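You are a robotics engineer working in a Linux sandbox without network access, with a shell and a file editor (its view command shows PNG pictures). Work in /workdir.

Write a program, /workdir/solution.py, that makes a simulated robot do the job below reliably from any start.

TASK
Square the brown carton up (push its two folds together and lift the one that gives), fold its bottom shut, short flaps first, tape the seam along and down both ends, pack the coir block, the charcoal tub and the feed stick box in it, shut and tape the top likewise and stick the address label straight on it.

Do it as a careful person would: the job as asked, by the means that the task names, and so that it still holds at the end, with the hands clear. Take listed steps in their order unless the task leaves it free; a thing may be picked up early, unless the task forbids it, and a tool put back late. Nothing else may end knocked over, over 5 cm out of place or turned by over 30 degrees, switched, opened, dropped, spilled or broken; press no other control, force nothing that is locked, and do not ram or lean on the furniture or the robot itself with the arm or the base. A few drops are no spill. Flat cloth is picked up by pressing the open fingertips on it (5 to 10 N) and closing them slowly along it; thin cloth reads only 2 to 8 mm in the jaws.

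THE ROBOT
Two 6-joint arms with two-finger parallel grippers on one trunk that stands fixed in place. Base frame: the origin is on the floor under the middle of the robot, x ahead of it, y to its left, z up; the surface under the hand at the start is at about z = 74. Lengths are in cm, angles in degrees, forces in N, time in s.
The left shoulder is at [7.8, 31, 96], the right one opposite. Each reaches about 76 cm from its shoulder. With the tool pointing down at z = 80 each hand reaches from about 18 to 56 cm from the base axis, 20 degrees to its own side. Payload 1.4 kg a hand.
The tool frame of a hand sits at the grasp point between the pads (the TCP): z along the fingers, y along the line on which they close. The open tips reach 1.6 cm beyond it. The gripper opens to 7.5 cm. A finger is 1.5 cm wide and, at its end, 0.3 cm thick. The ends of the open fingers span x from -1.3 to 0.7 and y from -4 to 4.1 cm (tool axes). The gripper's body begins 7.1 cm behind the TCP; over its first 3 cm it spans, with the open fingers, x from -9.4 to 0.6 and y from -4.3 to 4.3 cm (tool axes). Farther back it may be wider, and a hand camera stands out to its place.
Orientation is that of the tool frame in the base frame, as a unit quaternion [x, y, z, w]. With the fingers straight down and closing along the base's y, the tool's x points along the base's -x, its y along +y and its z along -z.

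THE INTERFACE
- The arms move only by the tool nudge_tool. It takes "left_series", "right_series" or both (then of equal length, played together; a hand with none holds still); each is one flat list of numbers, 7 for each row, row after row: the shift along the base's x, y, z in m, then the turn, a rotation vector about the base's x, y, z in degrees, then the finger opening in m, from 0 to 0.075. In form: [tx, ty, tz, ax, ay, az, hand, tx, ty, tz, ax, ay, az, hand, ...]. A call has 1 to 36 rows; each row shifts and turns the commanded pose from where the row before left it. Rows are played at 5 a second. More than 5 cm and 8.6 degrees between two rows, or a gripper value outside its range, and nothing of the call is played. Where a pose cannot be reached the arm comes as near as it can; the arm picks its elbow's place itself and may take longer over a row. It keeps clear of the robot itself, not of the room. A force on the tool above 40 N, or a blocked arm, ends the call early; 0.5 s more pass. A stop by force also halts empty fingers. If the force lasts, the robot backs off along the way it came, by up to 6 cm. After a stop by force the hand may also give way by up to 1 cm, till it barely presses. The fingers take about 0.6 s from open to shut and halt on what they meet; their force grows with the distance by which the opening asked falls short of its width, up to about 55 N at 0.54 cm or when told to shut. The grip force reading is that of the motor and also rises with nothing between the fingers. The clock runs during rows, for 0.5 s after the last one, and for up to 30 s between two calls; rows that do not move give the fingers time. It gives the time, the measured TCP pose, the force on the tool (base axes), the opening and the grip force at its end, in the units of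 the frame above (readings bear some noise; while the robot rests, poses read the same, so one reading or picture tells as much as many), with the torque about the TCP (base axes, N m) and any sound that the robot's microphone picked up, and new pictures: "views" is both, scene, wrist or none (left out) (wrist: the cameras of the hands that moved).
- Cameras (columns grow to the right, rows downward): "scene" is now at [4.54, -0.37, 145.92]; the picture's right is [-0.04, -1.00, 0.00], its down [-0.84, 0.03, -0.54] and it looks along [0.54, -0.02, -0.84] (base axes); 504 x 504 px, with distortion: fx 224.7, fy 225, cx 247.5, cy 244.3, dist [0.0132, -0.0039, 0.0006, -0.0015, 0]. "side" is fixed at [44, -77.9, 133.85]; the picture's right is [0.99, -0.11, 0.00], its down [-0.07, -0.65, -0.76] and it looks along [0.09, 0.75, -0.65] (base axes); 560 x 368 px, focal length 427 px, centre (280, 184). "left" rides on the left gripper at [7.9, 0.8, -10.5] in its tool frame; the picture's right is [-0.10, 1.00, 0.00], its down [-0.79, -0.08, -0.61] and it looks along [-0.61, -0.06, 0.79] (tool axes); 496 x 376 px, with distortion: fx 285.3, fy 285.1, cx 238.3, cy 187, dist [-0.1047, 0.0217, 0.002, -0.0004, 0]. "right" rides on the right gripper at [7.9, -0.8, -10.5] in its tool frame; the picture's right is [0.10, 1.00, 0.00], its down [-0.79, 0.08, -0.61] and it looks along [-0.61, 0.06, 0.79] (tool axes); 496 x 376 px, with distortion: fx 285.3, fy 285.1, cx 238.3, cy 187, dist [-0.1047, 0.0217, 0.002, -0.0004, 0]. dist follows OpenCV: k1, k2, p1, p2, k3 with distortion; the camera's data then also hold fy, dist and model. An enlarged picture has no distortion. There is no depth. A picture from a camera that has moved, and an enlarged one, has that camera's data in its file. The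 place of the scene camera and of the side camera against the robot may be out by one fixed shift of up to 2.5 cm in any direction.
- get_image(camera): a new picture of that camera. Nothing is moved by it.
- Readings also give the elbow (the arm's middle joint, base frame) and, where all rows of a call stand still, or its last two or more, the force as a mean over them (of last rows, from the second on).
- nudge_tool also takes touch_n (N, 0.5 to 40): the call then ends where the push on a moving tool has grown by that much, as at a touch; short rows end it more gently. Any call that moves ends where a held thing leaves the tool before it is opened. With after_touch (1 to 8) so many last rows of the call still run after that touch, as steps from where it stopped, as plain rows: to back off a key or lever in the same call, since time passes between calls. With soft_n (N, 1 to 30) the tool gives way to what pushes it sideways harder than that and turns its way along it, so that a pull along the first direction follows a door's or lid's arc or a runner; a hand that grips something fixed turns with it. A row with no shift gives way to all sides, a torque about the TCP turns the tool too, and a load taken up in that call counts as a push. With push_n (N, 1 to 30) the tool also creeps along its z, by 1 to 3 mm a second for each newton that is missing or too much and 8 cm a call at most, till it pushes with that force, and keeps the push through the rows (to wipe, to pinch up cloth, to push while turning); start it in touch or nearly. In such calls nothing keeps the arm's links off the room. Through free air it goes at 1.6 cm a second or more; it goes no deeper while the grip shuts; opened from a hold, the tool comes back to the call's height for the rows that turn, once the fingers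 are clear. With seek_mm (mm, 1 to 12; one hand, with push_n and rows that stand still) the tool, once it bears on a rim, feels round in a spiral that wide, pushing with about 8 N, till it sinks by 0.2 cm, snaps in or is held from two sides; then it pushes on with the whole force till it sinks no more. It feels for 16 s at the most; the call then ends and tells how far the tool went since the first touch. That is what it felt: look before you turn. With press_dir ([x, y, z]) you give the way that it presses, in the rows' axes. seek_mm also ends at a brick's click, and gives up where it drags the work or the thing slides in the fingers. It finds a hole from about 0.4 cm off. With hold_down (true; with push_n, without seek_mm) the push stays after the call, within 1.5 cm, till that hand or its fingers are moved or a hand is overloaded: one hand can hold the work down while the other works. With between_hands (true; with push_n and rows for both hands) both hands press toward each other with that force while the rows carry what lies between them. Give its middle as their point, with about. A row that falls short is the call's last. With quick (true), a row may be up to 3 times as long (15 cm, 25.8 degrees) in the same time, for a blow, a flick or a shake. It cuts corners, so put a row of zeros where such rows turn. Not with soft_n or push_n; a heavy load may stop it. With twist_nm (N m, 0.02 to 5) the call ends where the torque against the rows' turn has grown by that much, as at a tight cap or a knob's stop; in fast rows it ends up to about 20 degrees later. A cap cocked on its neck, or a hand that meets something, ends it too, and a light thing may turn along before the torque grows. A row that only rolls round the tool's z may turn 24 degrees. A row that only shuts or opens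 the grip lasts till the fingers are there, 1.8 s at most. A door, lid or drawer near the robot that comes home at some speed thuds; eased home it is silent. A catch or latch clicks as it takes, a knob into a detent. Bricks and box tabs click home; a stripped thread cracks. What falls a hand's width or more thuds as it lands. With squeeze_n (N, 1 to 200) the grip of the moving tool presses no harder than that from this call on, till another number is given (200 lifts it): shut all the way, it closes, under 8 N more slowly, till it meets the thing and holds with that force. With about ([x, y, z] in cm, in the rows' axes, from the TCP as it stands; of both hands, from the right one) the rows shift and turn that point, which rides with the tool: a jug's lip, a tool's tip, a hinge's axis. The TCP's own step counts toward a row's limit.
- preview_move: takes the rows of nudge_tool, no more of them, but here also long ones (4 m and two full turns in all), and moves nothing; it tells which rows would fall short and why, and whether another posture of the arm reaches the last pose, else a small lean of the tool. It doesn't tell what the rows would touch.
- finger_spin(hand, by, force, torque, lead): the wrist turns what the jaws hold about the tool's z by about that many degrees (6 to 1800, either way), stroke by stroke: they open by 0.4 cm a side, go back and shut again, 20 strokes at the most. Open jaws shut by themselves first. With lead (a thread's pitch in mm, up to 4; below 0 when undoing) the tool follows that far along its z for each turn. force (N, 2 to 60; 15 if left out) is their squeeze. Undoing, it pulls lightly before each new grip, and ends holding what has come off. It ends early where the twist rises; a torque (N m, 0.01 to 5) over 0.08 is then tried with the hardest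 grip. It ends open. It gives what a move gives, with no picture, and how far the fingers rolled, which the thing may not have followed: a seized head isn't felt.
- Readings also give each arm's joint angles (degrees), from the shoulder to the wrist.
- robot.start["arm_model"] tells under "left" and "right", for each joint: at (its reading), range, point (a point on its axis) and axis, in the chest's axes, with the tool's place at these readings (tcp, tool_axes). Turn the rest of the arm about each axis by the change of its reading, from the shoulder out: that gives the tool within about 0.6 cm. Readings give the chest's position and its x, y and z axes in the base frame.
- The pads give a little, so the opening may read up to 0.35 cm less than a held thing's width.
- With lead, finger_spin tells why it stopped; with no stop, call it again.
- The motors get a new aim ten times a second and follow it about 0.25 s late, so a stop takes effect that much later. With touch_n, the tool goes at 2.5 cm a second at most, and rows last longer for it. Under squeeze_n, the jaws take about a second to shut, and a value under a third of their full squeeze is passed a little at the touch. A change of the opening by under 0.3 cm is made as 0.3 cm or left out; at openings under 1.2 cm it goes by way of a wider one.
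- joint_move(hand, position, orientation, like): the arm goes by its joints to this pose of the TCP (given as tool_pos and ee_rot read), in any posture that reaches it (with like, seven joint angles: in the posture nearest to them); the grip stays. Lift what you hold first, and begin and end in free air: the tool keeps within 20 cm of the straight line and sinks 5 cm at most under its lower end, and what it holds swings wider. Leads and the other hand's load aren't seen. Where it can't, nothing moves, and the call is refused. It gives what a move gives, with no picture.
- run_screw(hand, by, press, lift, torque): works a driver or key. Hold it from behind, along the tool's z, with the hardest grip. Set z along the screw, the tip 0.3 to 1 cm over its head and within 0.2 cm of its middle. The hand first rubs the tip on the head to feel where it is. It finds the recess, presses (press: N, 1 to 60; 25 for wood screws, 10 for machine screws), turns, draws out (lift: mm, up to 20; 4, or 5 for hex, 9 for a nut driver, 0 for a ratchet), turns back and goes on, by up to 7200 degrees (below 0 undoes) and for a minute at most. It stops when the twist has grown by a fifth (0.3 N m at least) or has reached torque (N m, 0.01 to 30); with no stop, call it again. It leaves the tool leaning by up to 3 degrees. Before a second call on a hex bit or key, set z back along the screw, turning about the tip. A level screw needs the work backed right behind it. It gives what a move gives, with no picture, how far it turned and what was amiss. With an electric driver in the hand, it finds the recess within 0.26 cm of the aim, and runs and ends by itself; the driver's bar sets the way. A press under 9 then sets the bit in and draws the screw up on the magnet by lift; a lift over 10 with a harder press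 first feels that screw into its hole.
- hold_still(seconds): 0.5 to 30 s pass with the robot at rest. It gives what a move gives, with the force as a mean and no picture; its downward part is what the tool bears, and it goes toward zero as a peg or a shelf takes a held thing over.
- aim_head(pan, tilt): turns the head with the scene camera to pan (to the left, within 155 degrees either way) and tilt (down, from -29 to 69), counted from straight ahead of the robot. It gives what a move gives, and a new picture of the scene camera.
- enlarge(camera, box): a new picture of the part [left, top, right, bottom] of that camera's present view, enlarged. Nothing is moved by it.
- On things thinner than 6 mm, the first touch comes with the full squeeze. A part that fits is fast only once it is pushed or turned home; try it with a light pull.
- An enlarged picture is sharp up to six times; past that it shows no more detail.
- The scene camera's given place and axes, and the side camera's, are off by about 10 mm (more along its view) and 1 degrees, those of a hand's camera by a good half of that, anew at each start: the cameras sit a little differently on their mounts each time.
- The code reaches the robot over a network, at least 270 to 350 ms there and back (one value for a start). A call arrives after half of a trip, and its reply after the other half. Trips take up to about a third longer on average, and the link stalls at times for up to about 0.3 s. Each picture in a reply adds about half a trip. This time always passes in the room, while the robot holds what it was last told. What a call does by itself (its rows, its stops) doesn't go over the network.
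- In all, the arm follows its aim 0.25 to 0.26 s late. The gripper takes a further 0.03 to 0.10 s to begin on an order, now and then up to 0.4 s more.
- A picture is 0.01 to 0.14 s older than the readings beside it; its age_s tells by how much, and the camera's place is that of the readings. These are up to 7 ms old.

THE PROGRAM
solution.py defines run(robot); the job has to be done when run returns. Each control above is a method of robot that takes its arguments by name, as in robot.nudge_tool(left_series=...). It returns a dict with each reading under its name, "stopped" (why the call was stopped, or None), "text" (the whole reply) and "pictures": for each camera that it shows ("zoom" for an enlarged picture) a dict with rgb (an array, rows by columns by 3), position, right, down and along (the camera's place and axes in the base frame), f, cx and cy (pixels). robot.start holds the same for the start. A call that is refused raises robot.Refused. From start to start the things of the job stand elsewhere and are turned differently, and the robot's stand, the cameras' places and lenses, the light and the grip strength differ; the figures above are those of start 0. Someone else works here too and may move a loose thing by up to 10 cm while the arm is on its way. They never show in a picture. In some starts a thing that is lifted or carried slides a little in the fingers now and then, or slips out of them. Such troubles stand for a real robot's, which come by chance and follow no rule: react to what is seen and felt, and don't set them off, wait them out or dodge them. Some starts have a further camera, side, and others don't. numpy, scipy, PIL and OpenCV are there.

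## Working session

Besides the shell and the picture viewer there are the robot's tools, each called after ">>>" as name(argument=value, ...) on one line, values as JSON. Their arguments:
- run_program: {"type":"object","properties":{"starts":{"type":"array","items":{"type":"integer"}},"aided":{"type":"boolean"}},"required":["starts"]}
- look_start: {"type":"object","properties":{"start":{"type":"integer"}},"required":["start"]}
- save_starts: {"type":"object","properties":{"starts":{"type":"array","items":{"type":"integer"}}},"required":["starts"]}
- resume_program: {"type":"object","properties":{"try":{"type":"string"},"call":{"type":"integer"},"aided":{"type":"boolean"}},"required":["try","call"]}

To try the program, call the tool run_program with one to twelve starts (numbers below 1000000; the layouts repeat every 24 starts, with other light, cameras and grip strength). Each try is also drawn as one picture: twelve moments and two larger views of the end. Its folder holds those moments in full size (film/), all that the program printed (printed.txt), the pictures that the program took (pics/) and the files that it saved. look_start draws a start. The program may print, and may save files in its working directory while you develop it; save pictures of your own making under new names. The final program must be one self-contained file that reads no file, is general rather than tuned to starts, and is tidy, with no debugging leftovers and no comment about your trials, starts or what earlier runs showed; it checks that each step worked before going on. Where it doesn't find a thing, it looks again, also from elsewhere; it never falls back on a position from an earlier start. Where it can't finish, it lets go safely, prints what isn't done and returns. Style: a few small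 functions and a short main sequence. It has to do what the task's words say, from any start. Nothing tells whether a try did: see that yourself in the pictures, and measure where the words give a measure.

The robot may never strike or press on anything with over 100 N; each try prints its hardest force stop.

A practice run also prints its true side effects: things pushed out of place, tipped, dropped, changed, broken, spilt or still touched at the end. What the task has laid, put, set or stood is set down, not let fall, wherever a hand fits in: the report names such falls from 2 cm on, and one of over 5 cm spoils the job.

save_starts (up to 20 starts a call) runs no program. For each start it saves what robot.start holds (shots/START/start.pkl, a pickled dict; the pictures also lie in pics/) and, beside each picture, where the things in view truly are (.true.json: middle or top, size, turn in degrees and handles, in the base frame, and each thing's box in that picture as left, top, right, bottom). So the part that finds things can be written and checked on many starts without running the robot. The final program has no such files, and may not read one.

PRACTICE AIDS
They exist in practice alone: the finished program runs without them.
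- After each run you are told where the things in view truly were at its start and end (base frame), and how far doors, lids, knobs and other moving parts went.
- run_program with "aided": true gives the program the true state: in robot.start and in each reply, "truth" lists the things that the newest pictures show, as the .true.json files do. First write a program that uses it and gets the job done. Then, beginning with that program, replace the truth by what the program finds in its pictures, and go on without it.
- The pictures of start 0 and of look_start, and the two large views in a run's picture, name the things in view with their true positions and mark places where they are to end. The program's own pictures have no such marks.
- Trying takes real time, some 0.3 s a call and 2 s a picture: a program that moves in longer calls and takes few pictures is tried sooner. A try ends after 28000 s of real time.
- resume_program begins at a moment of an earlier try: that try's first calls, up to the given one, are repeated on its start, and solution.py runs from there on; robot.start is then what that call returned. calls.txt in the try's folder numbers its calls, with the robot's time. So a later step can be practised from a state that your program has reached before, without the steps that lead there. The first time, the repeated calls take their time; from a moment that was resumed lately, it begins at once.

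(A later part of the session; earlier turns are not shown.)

```bash
cd /workdir && ls src tmp && wc -l src/*.py tmp/e*.py
```

```text
src:
a_geo.py
b_view.py
c_rig.py
cam.py
d_cal.py
dev0.py
dev1.py
e_plan.py
f_carton.py
harness.py
kin.py
rec.py

tmp:
015_start1.png
015_start15.png
a.png
b.png
cal.pkl
cal.py
cal2.py
cal3.py
dry.py
e.py
e_flaps.py
e_square.py
feat.pkl
film.py
geo.py
last.sh
lay.py
ld.py
mont.py
o
sum.py
t.py
t2.py
  202 src/a_geo.py
  118 src/b_view.py
  111 src/c_rig.py
   40 src/cam.py
  116 src/d_cal.py
  107 src/dev0.py
  114 src/dev1.py
  168 src/e_plan.py
   69 src/f_carton.py
   29 src/harness.py
   96 src/kin.py
   43 src/rec.py
   96 tmp/e.py
  183 tmp/e_flaps.py
   46 tmp/e_square.py
 1538 total
```

```bash
cd /workdir && cat tmp/e.py
```

```text
ROLLER=vec(14.2,-5.1,3.0)
def grasp(t,x=-5.5): return Pose((x,-1.7,2.6),tool_axes(vec(sin(t),0,-cos(t)),-X))
def rev(t,x=-5.5): return Pose((x,-1.7,2.6),tool_axes(vec(sin(t),0,-cos(t)),X))
def gun_at(p,d,lean):
    gx=-(Z*cos(lean)+d*sin(lean)); gy=-d*cos(lean)+Z*sin(lean)
    return placed(p,np.column_stack([gx,gy,cross(gx,gy)]),ROLLER)
def gs(job,tag):
    rig=job.rig; g=rig.pose('right')@job.g.inverse(); a=rig.aim('right')@job.g.inverse()
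    print(tag,'roller',g@ROLLER,'cmd',a@ROLLER,'F',rig.force('right').round(0),'T',rig.state['right_torque'],'w',rig.width('right'),(rig.state['stopped'] or '')[:50]); extra(rig)
def touching(point,axes,normal,width=0.):
    pose=placed(point,axes,TIP); b=carried(pose,hand_balls(width)[:2*len(FINGER)])
    return pose-normal*((b[:,:3]-point)@normal-b[:,3]).min()

GUN_BALLS=np.array([(3.75+2.9*cos(a),.95+2.9*sin(a),2.9,2.9) for a in range(0,360,45)]+[(x,-1.7,3,1.6) for x in(-14,-11.5,-9,-6.5,-4)]+[(14.2,-5.1,z,1.25) for z in(1.2,3,4.6)]+[(12.5,-3,z,.8) for z in(.8,3,5)])
def gun_boxes(g): return [(g@Pose((3.75,.95,2.9),rot(Z,a)),vec(5.4,3.8,2.9)) for a in(0,45,90,135)]+[(g@Pose((-8.75,-1.7,3)),vec(6.55,1.1,1.6)),(g@Pose((13.5,-4.3,2.9)),vec(2,2,2.9))]
def see_gun(job):
    rig=job.rig; c=job.gun.pos if hasattr(job,'gun') else vec(47,-49,76); rig.zoom(box(c,20)); t={t['name']:t for t in rig.robot.log[-1][3].get('truth') or []}
    if 'green tape gun' not in t: t=sidezoom(rig,c,18)
    if 'green tape gun' in t: x=t['green tape gun']; job.gun=level(*x['centre'][:2],x['yaw']); print('  gun',x['centre'],x['yaw'],x.get('tilt'))
    elif not hasattr(job,'gun'): job.gun=level(46.9,-49,5)
    job.space.things['green tape gun']=gun_boxes(job.gun)
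def take(job,g):
    rig,S=job.rig,job.space; p=job.gun@g; S.travel('right',p+Z*8,width=6); rig.move({'right':p},speed=1.5,rest=1); print('w',rig.set_grip('right',0))
    job.g=g; del S.things['green tape gun']; S.loads['right']=carried(g.inverse(),GUN_BALLS)
def leave(job,at):
    rig,S=job.rig,job.space; p=at@job.g; rig.move({'right':p+Z*.2},speed=.7,rest=2); show(rig,'put','right'); rig.set_grip('right',6); rig.move({'right':p+Z*9},speed=2)
    S.loads['right']=np.zeros((0,4)); job.gun=at; see_gun(job)
def gunturn(job,by=58):
    rig,S=job.rig,job.space; S.travel('left',PARK['left']); see_gun(job); take(job,grasp(10,-4.5)); job.home=a=job.gun
    way=[a.turned(rot(Z,k),a@vec(3.75,.95,0)) for k in np.linspace(0,by,6)]
    rig.move({'right':[w@job.g+Z*2.5 for w in way]},speed=1.5); show(rig,'turned','right'); leave(job,way[-1])
def gunpick(job):
    rig,S=job.rig,job.space; take(job,rev(10,-4.8)); rig.move({'right':rig.aim('right')+Z*4},speed=2,rest=2); gs(job,'lifted')
    see(job); F=job.top=top_frame(job.carton,BOTTOM); S.travel('right',gun(job,-17,-4,-15)); gs(job,'ready'); see(job,side=True)
def top_frame(c,end):
    "middle of the shut end's outer face: y along the seam to the left, z up"
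    v=c.pose.axes[:,1]; v=v*np.sign(v[1]); return level(*c.middle()[:2],bearing(v)-90,(c.middle()+c.pose.axes[:,0]*end*(HEIGHT/2+CARD))[2])
def hold(job,end=BOTTOM,force=22):
    rig,S=job.rig,job.space; see(job); c=job.carton; F=job.top=top_frame(c,end); L=rig.arms['left']; print(F.pos)
    shut=c.changed(flaps={(n,end):90 for n in LONG}); B=S.boxes(['carton'],shut.boxes()); B0=S.boxes()
    def pose(o,h,W=7.5): return touching(F@vec(0,8.5,h),F.axes@tool_axes(-Z*cos(o[0])-Y*sin(o[0]),Y*o[1]),Z,W)
    def rooms(o):
        yield S.room('left',pose(o,0),B,7.5,touch=(pose(o,0)@TIP,6)); yield S.room('left',pose(o,6.5),B0,7.5)
    o=S.best([(t,s) for t in range(10,70,5) for s in(1,-1)],rooms,'hold',lambda o:abs(o[0]-35)/30); print(o,list(rooms(o)))
    S.travel('left',pose(o,6.5),width=7.5); rig.move({'left':[L.pressing(pose(o,h),-Z*force*np.clip(1-h/4.5,0,1)) for h in(5,4,3,2,1,0)]},speed=.6,rest=3); st(rig,'hold',F,'left'); see(job,'held',side=True); job.hold=pose(o,0)

def gun(job,s,h,lean):
    F=job.top; return gun_at(F@vec(0,s,h),F.axes[:,1],lean)@job.g
COM=vec(2.5,0,2.7)
def gunf(job,s,h,lean,fs=0,fz=0,x=0):
    F=job.top; R=job.rig.arms['right']; gi=job.g.inverse()
    return R.pressing(R.pressing(gun(job,s,h,lean)+F.axes[:,0]*x,Z*4.5,gi@COM),F.axes@vec(0,fs,fz),gi@ROLLER)
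def gs(job,tag):
    rig=job.rig; F=job.top; g=F.inverse()@rig.pose('right')@job.g.inverse()
    print(tag,'roller',g@ROLLER,'lean %.0f'%np.degrees(np.arctan2(-g.axes[1,0],-g.axes[2,0])),'axis',g.axes[:,2],'F',(rig.force('right')@F.axes).round(0),'w',rig.width('right'),(rig.state['stopped'] or '')[:50]); extra(rig)
def gm(job,tag,*pts,speed=.8,rest=2,**k):
    job.rig.move({'right':[gunf(job,*p) for p in pts]},speed=speed,rest=rest,**k); gs(job,tag)
def edge(s0,a,lean,f,sg=1):
    "roller round an edge; a from 0 (wall) to 90 (top)"
    return (s0-sg*1.2*cos(a),1.2*sin(a),lean,sg*f*cos(a),-f*sin(a))
def first(job):
    gm(job,'near',(-14,-5.5,-25)); gm(job,'wall',(-12.5,-5.5,-25,5)); see(job)
    gm(job,'up',(-12.5,-3,-25,5)); gm(job,'up',(-12.5,0,-20,5)); see(job)
    gm(job,'edge',*[edge(-11.3,a,-20+a/6,5+a/18) for a in(30,60,90)]); see(job)
    gm(job,'top',(-8,1.2,0,0,-10)); gm(job,'top',(-4,1.2,0,0,-10)); gm(job,'top',(0,1.2,0,0,-10)); see(job,side=True)
ROLLER=vec(13.3,-5.0,3.0)
def watch(job,target,others):
    rig,S=job.rig,job.space; B=S.boxes()
    opts=[looking_pose('left',target+d*heading(b)+Z*z,target,heading(f)*.9+Z*fz) for d in(22,28,34) for b in range(40,140,15) for z in(-4,2,8,14) for f in range(0,360,45) for fz in(-1,0,1)]
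    p=S.best(opts,lambda p:(S.room('left',p,B,0,o) for o in others),'watch',lambda p:abs((p@hand_camera('left')).pos[2]-92)/10,enough=3); print((p@hand_camera('left')).pos); S.travel('left',p,width=0)
def peek(job): job.rig.zoom(job.top@np.array([(x,s,h) for x in(-6,6) for s in(8,16) for h in(-8,3)]),'left')
def second(job):
    rig,S=job.rig,job.space; F=job.top; L=rig.arms['left']
    rig.move({'left':[L.pressing(job.hold,-Z*8),job.hold+Z*1,job.hold+Z*3]},speed=1,rest=1); see(job,'let go')
    watch(job,F@vec(0,11.3,-2),[S.balls('right',gun(job,14,h,l)) for h,l in((2,30),(2,60),(-6,60),(-6,20))])
    gm(job,'top',(3,1.2,10,1,-10),(6,1.2,25,1,-6),(8,1.2,35,1,-3)); see(job); peek(job)
def over(job):
    gm(job,'over',(11,1.2,45,1,-2),speed=.5); see(job); peek(job)
    gm(job,'over',(12.8,.8,55,1,-1),speed=.5); see(job); peek(job)
    gm(job,'over',(12.8,-1,60,0,-1),speed=.5); see(job); peek(job)
def down(job):
    gm(job,'in',(12.5,-2,60,-1,-1),speed=.5); see(job); peek(job)
    gm(job,'down',(12.5,-5,60,-1.5,-1),speed=.5); see(job); peek(job)
def cut(job):
    for lean in(45,35,25): gm(job,'cut',(12.5,-5,lean,-1.5,-1),speed=.5); see(job); peek(job)
    gm(job,'off',(16,-4,25,0,0),speed=.5); see(job); peek(job)
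def clear(job):
    gm(job,'away',(17,4,10),(12,8,0),(-15,8,-10),speed=2); see(job,side=True); peek(job)
def over(job):
    gm(job,'over',(8.3,1.2,40,1,-6),(10,1.2,45,1,-6),speed=.5); see(job); peek(job)
    gm(job,'over',(11.5,1.2,50,1,-5),speed=.4); see(job); peek(job)
    gm(job,'over',(12.3,.3,55,0,-3),speed=.4); see(job); peek(job)
    gm(job,'in',(12.3,-1.5,55,-1.2,-2),speed=.4); see(job); peek(job)
    gm(job,'down',(11.5,-5,55,-1.5,-2),speed=.4); see(job); peek(job)
def clear(job):
    gm(job,'away',(15,-4,50),(18,0,40),speed=1);gm(job,'away',(19,6,20),(12,8,0),(-15,8,-10),speed=2); see(job); peek(job)
```

>>> resume_program(try="053_start0", call=197, aided=true)

```text
start 0: the program ran to its end; ended at 497 s after 19 calls; force stops 0; side effects: swap gun is still touched; picture: runs/055_start0/film.png
truly, at the start (base frame, cm): coir block middle [48.6, 3.6, 75.8], turned 7.0 degrees; brown carton inside top [40.8, -13.5, 81.8], turned -93.0 degrees; charcoal tub middle [68.4, -2.0, 76.8], turned -6.0 degrees; feed stick box middle [50.8, 15.9, 75.5], turned -97.0 degrees; address label middle [62.9, 12.0, 81.5], turned -83.0 degrees; brown carton back bottom flap middle [35.5, -28.2, 75.1], turned to 0.0 degrees (shut 90.0, open 0.0); brown carton front bottom flap middle [36.3, -13.2, 74.2], turned to 0.0 degrees (shut 90.0, open 0.0); brown carton right bottom flap middle [35.7, -31.7, 74.4], turned to -0.0 degrees (shut 90.0, open 0.0); brown carton left bottom flap middle [36.9, -9.7, 74.8], turned to 0.0 degrees (shut 90.0, open 0.0); brown carton back wall middle [44.4, -28.7, 75.1], turned to 178.0 degrees (shut 90.0, open 0.0); brown carton right wall middle [44.1, -32.2, 74.4], turned to 2.0 degrees (shut 90.0, open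 0.0); brown carton left wall middle [45.4, -10.2, 74.8], turned to 2.0 degrees (shut 90.0, open 0.0); brown carton back top flap middle [53.2, -29.2, 75.1], turned to 0.0 degrees (shut 90.0, open 0.0); brown carton front top flap middle [54.1, -14.2, 74.2], turned to 0.0 degrees (shut 90.0, open 0.0); brown carton left top flap middle [53.9, -10.7, 74.8], turned to 0.0 degrees (shut 90.0, open 0.0); green tape gun middle [46.9, -49.0, 76.9], turned 5.0 degrees
truly, at the end (base frame, cm): brown carton middle [30.4, -15.0, 86.6], turned -81.0 degrees; coir block middle [48.8, 4.1, 75.8], turned 3.0 degrees; brown carton inside top [38.0, -13.8, 91.1], turned -81.0 degrees; charcoal tub middle [68.4, -2.0, 76.8], turned -6.0 degrees; feed stick box middle [50.8, 15.9, 75.5], turned -97.0 degrees; address label middle [62.9, 12.0, 81.5], turned -83.0 degrees; green tape gun middle [41.3, -36.2, 112.6], turned 91.0 degrees; brown carton left wall middle [36.3, -2.9, 86.6], turned to 88.7 degrees (shut 90.0, open 0.0); brown carton left top flap middle [36.3, -2.9, 78.2], turned to 0.1 degrees (shut 90.0, open 0.0); brown carton left bottom flap middle [36.8, -6.7, 91.3], turned to 90.0 degrees (shut 90.0, open 0.0); brown carton right bottom flap middle [39.3, -21.2, 91.3], turned to 90.1 degrees (shut 90.0, open 0.0); brown carton right wall middle [39.8, -25.0, 86.6], turned to 88.7 degrees (shut 90.0, open 0.0); brown carton front bottom flap middle [34.2, -14.4, 91.7], turned to 90.3 degrees (shut 90.0, open 0.0); brown carton back bottom flap middle [41.9, -13.5, 91.7], turned to 90.3 degrees (shut 90.0, open 0.0); brown carton back wall middle [45.7, -12.9, 86.6], turned to 91.3 degrees (shut 90.0, open 0.0); label feeder middle [65.5, 12.3, 77.7], turned -83.0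 degrees
truly, parts that move: brown carton back bottom flap turns from 90 (shut) to 0 (open) degrees: 0 at the start, 0 to 90.3 on the way, 90.3 at the end; brown carton front bottom flap turns from 90 (shut) to 0 (open) degrees: 0 at the start, 0 to 90.3 on the way, 90.3 at the end; brown carton right bottom flap turns from 90 (shut) to 0 (open) degrees: -0 at the start, -0 to 90.3 on the way, 90.1 at the end; brown carton left bottom flap turns from 90 (shut) to 0 (open) degrees: 0 at the start, 0 to 90.3 on the way, 90 at the end; brown carton back wall turns from 90 (shut) to 0 (open) degrees: 178 at the start, 91.2 to 178 on the way, 91.3 at the end; brown carton right wall turns from 90 (shut) to 0 (open) degrees: 2 at the start, 2 to 88.8 on the way, 88.7 at the end; brown carton left wall turns from 90 (shut) to 0 (open) degrees: 2 at the start, 2 to 88.8 on the way, 88.7 at the end; brown carton back top flap turns from 90 (shut) to 0 (open) degrees: 0 at the start, 0 to 1.4 on the way, 0.3 at the end
over roller [-0.16 10.35  1.18] lean 44 axis [-1. -0.  0.] F [-0. -2.  1.] w 2.18 
    carton [ 30.05 -14.1   86.96] u [ 0.02 -0.05 -1.  ] v [-0.16  0.99 -0.06] ang 88.7 bb=90 fb=90 lb=90 rb=90 bt=5 err 0.21
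over roller [ 0.01 11.79  1.04] lean 49 axis [-1.   -0.01 -0.  ] F [-1. -3.  0.] w 2.18 
     heard: rip
    carton [ 29.85 -13.62  87.13] u [ 0.04 -0.08 -1.  ] v [-0.15  0.98 -0.09] ang 88.7 bb=90 fb=90 lb=90 rb=90 bt=5 err 0.22
over roller [-0.07 11.39  1.04] lean 57 axis [-1.    0.    0.01] F [-0. -3.  1.] w 2.18 
    carton [ 29.96 -14.06  86.95] u [ 0.02 -0.05 -1.  ] v [-0.15  0.99 -0.05] ang 88.7 bb=90 fb=90 lb=90 rb=90 bt=5 err 0.21
in roller [-0.63  9.54  1.  ] lean 63 axis [-1.    0.03  0.02] F [-1.  0.  4.] w 2.18 
     heard: rip
    carton [ 30.19 -14.79  86.57] u [-0.  0. -1.] v [-0.16  0.99  0.  ] ang 88.7 bb=90 fb=90 lb=90 rb=90 bt=5 ft=1 err 0.19
down roller [-1.53  6.36  0.44] lean 71 axis [-1.    0.04  0.04] F [-0.  0. 11.] w 2.21 
     heard: rip
    carton [ 30.19 -14.79  86.57] u [-0.  0. -1.] v [-0.16  0.99  0.  ] ang 88.7 bb=90 fb=90 lb=90 rb=90 bt=5 ft=1 err 0.19
-- over done, call 212, t 484
away roller [ 0.01 17.89  0.01] lean 40 axis [-1.    0.01 -0.  ] F [ 1.  2. -4.] w 2.18 
     heard: rip, rip
away roller [ -0.03 -15.15   8.03] lean -10 axis [-1.    0.01  0.  ] F [-2.  1. -6.] w 2.18 
     heard: snap
    carton [ 30.32 -15.    86.54] u [-0.  0. -1.] v [-0.16  0.99  0.  ] ang 88.7 bb=90 fb=90 lb=90 rb=90 bt=5 ft=1 err 0.17
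-- clear done, call 216, t 496
```

```bash
cd /workdir && cat src/a_geo.py src/b_view.py src/c_rig.py
```

```text
import copy
import cv2
import numpy as np
from scipy.ndimage import map_coordinates
from scipy.optimize import least_squares
from scipy.spatial.transform import Rotation

X, Y, Z = np.eye(3)
SIDE = {"left": 1.0, "right": -1.0}
TABLE = 74.0
OPEN, SHUT = 7.5, 0.0


class Failed(Exception):
    """A step did not work and could not be put right."""


# ---------------------------------------------------------------- geometry

def vec(*values):
    return np.array(values, float)


def norm(v):
    return float(np.linalg.norm(v))


def unit(v):
    return np.asarray(v, float) / norm(v)


def from_rotvec(degrees):
    return cv2.Rodrigues(np.radians(np.asarray(degrees, float)))[0]


def rotvec(matrix):
    return Rotation.from_matrix(matrix).as_rotvec(degrees=True)


def rot(axis, degrees):
    return from_rotvec(unit(axis) * degrees)


def sin(degrees):
    return np.sin(np.radians(degrees))


def cos(degrees):
    return np.cos(np.radians(degrees))


def heading(degrees):
    return vec(cos(degrees), sin(degrees), 0)


def bearing(v):
    return float(np.degrees(np.arctan2(v[1], v[0])))


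def wrap(degrees, period=360.0):
    return (degrees + period / 2) % period - period / 2


def cross(a, b):
    return vec(a[1] * b[2] - a[2] * b[1], a[2] * b[0] - a[0] * b[2], a[0] * b[1] - a[1] * b[0])


def tool_axes(along, camera_side):
    """Tool frame with its fingers along one direction and its camera towards another."""
    z = unit(along)
    x = unit(camera_side - z * np.dot(camera_side, z))
    return np.column_stack([x, cross(z, x), z])


class Pose:
    """A place and axes. pose @ other chains two poses, pose @ points carries points into the room."""

    def __init__(self, pos=(0, 0, 0), axes=np.eye(3)):
        self.pos, self.axes = np.array(pos, float), np.array(axes, float)

    def __matmul__(self, other):
        if isinstance(other, Pose):
            return Pose(self @ other.pos, self.axes @ other.axes)
        return self.pos + np.asarray(other, float) @ self.axes.T

    def __add__(self, shift):
        return Pose(self.pos + shift, self.axes)

    def __sub__(self, shift):
        return Pose(self.pos - shift, self.axes)

    def inverse(self):
        return Pose(-self.pos @ self.axes, self.axes.T)

    def turned(self, matrix, about):
        return Pose(about + matrix @ (self.pos - about), matrix @ self.axes)

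    def towards(self, other, part):
        turn = from_rotvec(rotvec(other.axes @ self.axes.T) * part)
        return Pose(self.pos + (other.pos - self.pos) * part, turn @ self.axes)

    def gap(self, other):
        return norm(other.pos - self.pos), norm(rotvec(other.axes @ self.axes.T))


def placed(point, axes, at):
    """The pose with these axes that puts its own point `at` on `point`."""
    return Pose(point - axes @ at, axes)


def level(x, y, yaw, z=TABLE):
    return Pose((x, y, z), rot(Z, yaw))


# ---------------------------------------------------------------- arm kinematics

JOINT_LOW = vec(-148, -88, 2, -88, -88, -118)
JOINT_HIGH = vec(148, 118, 175, 88, 88, 118)
STIFFNESS = vec(160, 260, 170, 16, 16, 10.5)  # N m per radian
WRIST_TO_TCP = vec(4.4, 0, 16.63)
UPPER, FORE, FORE_BEND, WRIST = 26.4, 25.22, 13.76, 7.4
TIP = vec(0.2, 0, 1.6)
DOWN = tool_axes(-Z, -X)


def arm_base(hand):
    return vec(6, 30 * SIDE[hand], 96)


def arm_links(hand, q):
    """Shoulder, elbow, wrist joint, wrist centre and the tool pose for joint angles."""
    out, side = heading(q[0]), heading(q[0] + 90)
    upper, fore, last = (out * sin(a) + Z * cos(a) for a in (q[1], q[1] + q[2] - FORE_BEND, sum(q[1:4])))
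    shoulder = arm_base(hand) + 2 * out
    elbow = shoulder + UPPER * upper
    joint = elbow + FORE * fore
    centre = joint + WRIST * last
    axes = np.column_stack([cross(side, last), side, last]) @ rot(X, q[4]) @ rot(Z, q[5])
    return shoulder, elbow, joint, centre, Pose(centre + axes @ WRIST_TO_TCP, axes)


def tool_pose(hand, q):
    return arm_links(hand, q)[4]


def joints_for(hand, pose):
    """Elbow-up joint angles for a tool pose, and how many degrees they keep from their limits."""
    centre = pose @ -WRIST_TO_TCP - arm_base(hand)
    out, side = heading(bearing(centre)), heading(bearing(centre) + 90)
    z = pose.axes[:, 2]
    swing = -np.degrees(np.arcsin(np.clip(z @ side, -1, 1)))
    pitch = wrap(np.degrees(np.arctan2(z @ out, z[2])) - 135) + 135
    last = out * sin(pitch) + Z * cos(pitch)
    unrolled = np.column_stack([cross(side, last), side, last]) @ rot(X, swing)
    roll = bearing(pose.axes[:, 0] @ unrolled)
    joint = centre - WRIST * last - 2 * out
    reach = norm(joint)
    bend = np.arccos(np.clip((reach ** 2 - UPPER ** 2 - FORE ** 2) / (2 * UPPER * FORE), -1, 1))
    lift = np.degrees(np.arctan2(joint @ out, joint[2])
                      - np.arctan2(FORE * np.sin(bend), UPPER + FORE * np.cos(bend)))
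    elbow = np.degrees(bend) + FORE_BEND
    q = vec(bearing(centre), lift, elbow, pitch - lift - elbow, swing, roll)
    return q, min((q - JOINT_LOW).min(), (JOINT_HIGH - q).min(), 4 * (UPPER + FORE - 0.5 - reach))


class Arm:
    """Converts between the poses that an arm's motors read and where its hand truly is."""

    def __init__(self, hand):
        self.hand = hand
        self.mount = np.zeros(3)
        self.set_errors(np.zeros(15))

    def set_errors(self, errors):
        self.errors, self.offsets = errors, errors[:6]
        self.base = Pose(errors[6:9]) @ Pose().turned(from_rotvec(errors[9:12]), arm_base(self.hand))
        self.camera_turn = from_rotvec(errors[12:15])

    def pose_at(self, q):
        return self.base @ tool_pose(self.hand, q + self.offsets)

    def joints(self, pose):
        q, margin = joints_for(self.hand, self.base.inverse() @ pose)
        q = q - self.offsets
        return q, min(margin, (q - JOINT_LOW).min(), (JOINT_HIGH - q).min())

    def true(self, reading):
        return self.pose_at(joints_for(self.hand, reading)[0])

    def reading(self, pose):
        return tool_pose(self.hand, self.joints(pose)[0])

    def pressing(self, pose, force, at=TIP):
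        """The pose to aim at so that the soft joints hold the tool at `pose`, its point `at` pushing with force."""
        q = self.joints(pose)[0]
        levers = np.array([self.pose_at(q + step) @ at - self.pose_at(q) @ at for step in 0.01 * np.eye(6)])
        return self.pose_at(q + np.degrees(np.degrees(levers @ force) / STIFFNESS))

    def camera(self, q, nominal):
        return self.pose_at(q) @ Pose(nominal.pos + self.mount, self.camera_turn @ nominal.axes)


# ---------------------------------------------------------------- pictures

class View:
    """A picture together with the camera that took it."""

    def __init__(self, picture):
        self.rgb = np.asarray(picture["rgb"])
        axes = np.column_stack([picture["right"], picture["down"], picture["along"]])
        self.camera = Pose(picture["position"], Rotation.from_matrix(axes).as_matrix())
        self.focal = vec(picture["f"], picture.get("fy", picture["f"]))
        self.centre = vec(picture["cx"], picture["cy"])
        self.dist = np.array(picture.get("dist", [0] * 5), float)
        self.size = vec(*self.rgb.shape[1::-1])

    def pixels(self, points):
        p = self.camera.inverse() @ points
        depth = np.maximum(p[..., 2], 0.5)
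        x, y = np.clip(p[..., 0] / depth, -1.6, 1.6), np.clip(p[..., 1] / depth, -1.6, 1.6)
        k1, k2, p1, p2, _ = self.dist
        r2 = x * x + y * y
        gain = 1 + k1 * r2 + k2 * r2 * r2
        return self.centre + self.focal * np.stack([x * gain + 2 * p1 * x * y + p2 * (r2 + 2 * x * x),
                                                    y * gain + p1 * (r2 + 2 * y * y) + 2 * p2 * x * y], -1)

    def rays(self, pixels):
        flat = (np.asarray(pixels, float).reshape(-1, 1, 2) - self.centre) / self.focal
        flat = cv2.undistortPoints(flat, np.eye(3), self.dist)[:, 0]
        rays = np.column_stack([flat, np.ones(len(flat))]) @ self.camera.axes.T
        return rays.reshape(np.shape(pixels)[:-1] + (3,))

    def on_plane(self, pixels, point, normal=Z):
        rays, eye = self.rays(pixels), self.camera.pos
        return eye + rays * (np.dot(point - eye, normal) / (rays @ normal))[..., None]

    def shows(self, pixels, border=2):
        return ((pixels > border) & (pixels < self.size - 1 - border)).all(-1)

    def warmth(self):
        """How much redder than blue each pixel is; card stands out from the table by this."""
        rgb = self.rgb.astype(np.float32)
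        return cv2.GaussianBlur((rgb[..., 0] - rgb[..., 2]) / (rgb.sum(2) + 10), (0, 0), 0.7)


def sample(image, pixels, order=1):
    return map_coordinates(image, [pixels[..., 1], pixels[..., 0]], order=order, mode="nearest")


class Edges:
    """Points along the straight edges of a thing, each with the way out of the thing."""

    def __init__(self, segments, spacing=0.5):
        rows = [(a + (b - a) * part, unit(b - a), out)
                for a, b, out in (np.array(s, float) for s in segments)
                for part in np.linspace(0, 1, max(2, int(norm(b - a) / spacing)))]
        self.points, self.along, self.out = (np.array(column) for column in zip(*rows))

    def in_view(self, view, pose):
        """The points' pixels and the outward normals of the edges there."""
        at = view.pixels(pose @ self.points)
        normal = (view.pixels(pose @ (self.points + 0.1 * self.along)) - at)[:, ::-1] * (1, -1)
        normal /= np.linalg.norm(normal, axis=1, keepdims=True) + 1e-9
        outward = ((view.pixels(pose @ (self.points + 0.1 * self.out)) - at) * normal).sum(1)
        return at, normal * np.sign(outward)[:, None]


class Match:
    """Where a picture shows the card's edges, looked for within `reach` pixels of where they should be."""

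    def __init__(self, view, edges, pose, reach, shift=(0, 0)):
        at, normal = edges.in_view(view, pose)
        at = at + shift
        steps = np.arange(-reach - 1.5, reach + 1.6, 0.5)
        lines = at[:, None] + normal[:, None] * steps[:, None]
        warmth = sample(view.warmth(), lines)
        dark = cv2.dilate((view.rgb.max(2) < 0.45 * np.percentile(view.rgb, 80)).astype(np.uint8), np.ones((5, 5)))
        hidden = (sample(dark, lines, 0) > 0) | ~view.shows(lines)
        drop = (warmth[:, :-4] - warmth[:, 4:]) * ~(hidden[:, :-4] | hidden[:, 4:])
        drop *= warmth[:, 4:] < 0.6 * warmth[:, :-4] + 0.02
        best = drop[:, 1:-1].argmax(1) + 1
        before, peak, after = (drop[np.arange(len(at)), best + k] for k in (-1, 0, 1))
        offset = steps[best + 2] + 0.25 * (before - after) / np.minimum(before - 2 * peak + after, -1e-6)
        found = (peak > 0.035) & (before > 0) & (after > 0)
        self.view, self.points = view, edges.points[found]
        self.pixels, self.normal = (at + normal * offset[:, None])[found], normal[found]

    def misfit(self, pose):
        return ((self.view.pixels(pose @ self.points) - self.pixels) * self.normal).sum(1)


def best_shift(view, edges, pose, reach):
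    """The shift in the picture that lays the most of these edges on edges of card."""
    at, normal = edges.in_view(view, pose)
    warmth = cv2.GaussianBlur(view.warmth(), (0, 0), 2.5)
    grid = np.arange(-reach, reach + 1, 3.0)
    shifts = np.stack(np.meshgrid(grid, grid), -1).reshape(-1, 1, 2)
    drop = sample(warmth, at + shifts - 7 * normal) - sample(warmth, at + shifts + 7 * normal)
    return shifts[(np.clip(drop, -0.15, 0.15) * view.shows(at + shifts)).sum(1).argmax(), 0]


def fingertips(pictures):
    """The pixels of the two open fingertips, from hand pictures with bright things behind them."""
    bright = np.percentile([p.max(2) for p in pictures], 75, axis=0).astype(np.float32)
    bright = cv2.resize(bright, None, fx=4, fy=4, interpolation=cv2.INTER_CUBIC)
    rows = len(bright)
    limit = (np.percentile(bright[rows * 2 // 3:], 20) + np.median(bright[rows // 4:rows // 2])) / 2
    mask = cv2.morphologyEx((bright < limit).astype(np.uint8), cv2.MORPH_OPEN, np.ones((5, 5)))
    mask[:rows * 3 // 10] = 0
    labels = cv2.connectedComponents(mask)[1]
    v, u = np.nonzero(labels == np.bincount(labels[rows * 3 // 4:].ravel())[1:].argmax() + 1)
    pixels = (np.column_stack([u, v]) + 0.5) / 4 - 0.5
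    tips = []
    for side in (-1, 1):
        half = pixels[(pixels[:, 0] - bright.shape[1] / 8) * side > 25]
        height = half @ vec(-0.3 * side, -1)
        tips.append(half[height > height.max() - 1].mean(0))
    return np.array(tips)


# ---------------------------------------------------------------- the robot

def hand_camera(hand):
    s = SIDE[hand]
    along, down = vec(-0.61, -0.06 * s, 0.79), vec(-0.79, -0.08 * s, -0.61)
    return Pose((7.9, 0.8 * s, -10.5), tool_axes(along, cross(down, along)))


class Rig:
    """The robot, moved and read in true room coordinates."""

    def __init__(self, robot):
        self.robot, self.state = robot, robot.start
        self.arms = {hand: Arm(hand) for hand in SIDE}
        self.sent = {hand: self.read(hand) for hand in SIDE}
        self.grip = {hand: OPEN for hand in SIDE}
        self.head = Pose()

    def read(self, hand, state=None):
        state = state or self.state
        return Pose(state[hand + "_tool_pos"], Rotation.from_quat(state[hand + "_ee_rot"]).as_matrix())

    def pose(self, hand):
        return self.arms[hand].true(self.read(hand))

    def aim(self, hand):
        return self.arms[hand].true(self.sent[hand])

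    def force(self, hand):
        return np.array(self.state[hand + "_wrist_force"])

    def width(self, hand):
        return self.state[hand + "_gripper_width"]

    def _steps(self, ways, speed):
        """Cuts the hands' ways into rows of equal number."""
        steps = {hand: [] for hand in ways}
        last = {hand: self.aim(hand) for hand in ways}
        for leg in zip(*ways.values()):
            gaps = [last[hand].gap(pose) for hand, pose in zip(ways, leg)]
            count = int(max(max(length / speed, angle / min(7.0, 4 * speed)) for length, angle in gaps) + 0.999) or 1
            for hand, pose in zip(ways, leg):
                steps[hand] += [last[hand].towards(pose, (k + 1) / count) for k in range(count)]
                last[hand] = pose
        return steps

    def _rows(self, hand, poses):
        rows, last = [], self.sent[hand]
        for pose in poses:
            reading = self.arms[hand].reading(pose)
            rows.append([*(reading.pos - last.pos) / 100, *rotvec(reading.axes @ last.axes.T), self.grip[hand] / 100])
            last = reading
        return [float(value) for row in rows for value in row], last

    def move(self, ways, speed=3.0, grip=None, rest=0, **options):
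        """Moves hands along {hand: pose or poses}, speed cm a row; tells whether they went all the way."""
        ways = {hand: [way] if isinstance(way, Pose) else list(way) for hand, way in ways.items()}
        steps = {hand: poses + poses[-1:] * rest for hand, poses in self._steps(ways, speed).items()}
        if grip is not None:
            self.grip.update({hand: grip for hand in ways})
        for first in range(0, len(next(iter(steps.values()))), 36):
            for hand, poses in steps.items():
                options[hand + "_series"], self.sent[hand] = self._rows(hand, poses[first:first + 36])
            self.state = self.robot.nudge_tool(**options)
            if self.state["stopped"] or "out of reach" in self.state["text"]:
                self.sent.update({hand: self.read(hand) for hand in (SIDE if self.state["stopped"] else ways)})
                return False
        return True

    def set_grip(self, hand, width, **options):
        self.move({hand: self.aim(hand)}, grip=width, rest=1, **options)
        return self.width(hand)

    def joint_way(self, hand, start, goal):
        arm = self.arms[hand]
        a, b = arm.joints(start)[0], arm.joints(goal)[0]
        return [arm.pose_at(a + (b - a) * part) for part in np.linspace(0, 1, int(abs(b - a).max() / 6) + 2)[1:]]

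    def _view(self, camera, reply, name):
        view = View(reply["pictures"][name])
        if camera in SIDE:
            reading = self.read(camera)
            view.q, view.nominal = joints_for(camera, reading)[0], reading.inverse() @ view.camera
        else:
            view.nominal = view.camera
        view.source = camera
        return self.locate(view)

    def locate(self, view):
        """Gives a view its camera's true pose."""
        known = view.source in SIDE
        view.camera = self.arms[view.source].camera(view.q, view.nominal) if known else self.head @ view.nominal
        return view

    def look(self, camera):
        return self._view(camera, self.robot.get_image(camera=camera), camera)

    def zoom(self, points, camera="scene"):
        """An enlarged picture round these points."""
        whole = self._view(camera, self.robot.start, camera)
        if camera in SIDE:
            whole.nominal = hand_camera(camera)
            self.locate(whole)
        pixels = whole.pixels(points)
        low, high = pixels.min(0), pixels.max(0)
        half = whole.size * min(0.5, max(((high - low) / whole.size).max() / 2, 0.06))
        middle = np.clip((low + high) / 2, half, whole.size - half)
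        box = [float(value) for value in (*(middle - half), *(middle + half))]
        return self._view(camera, self.robot.enlarge(camera=camera, box=box), "zoom")
```

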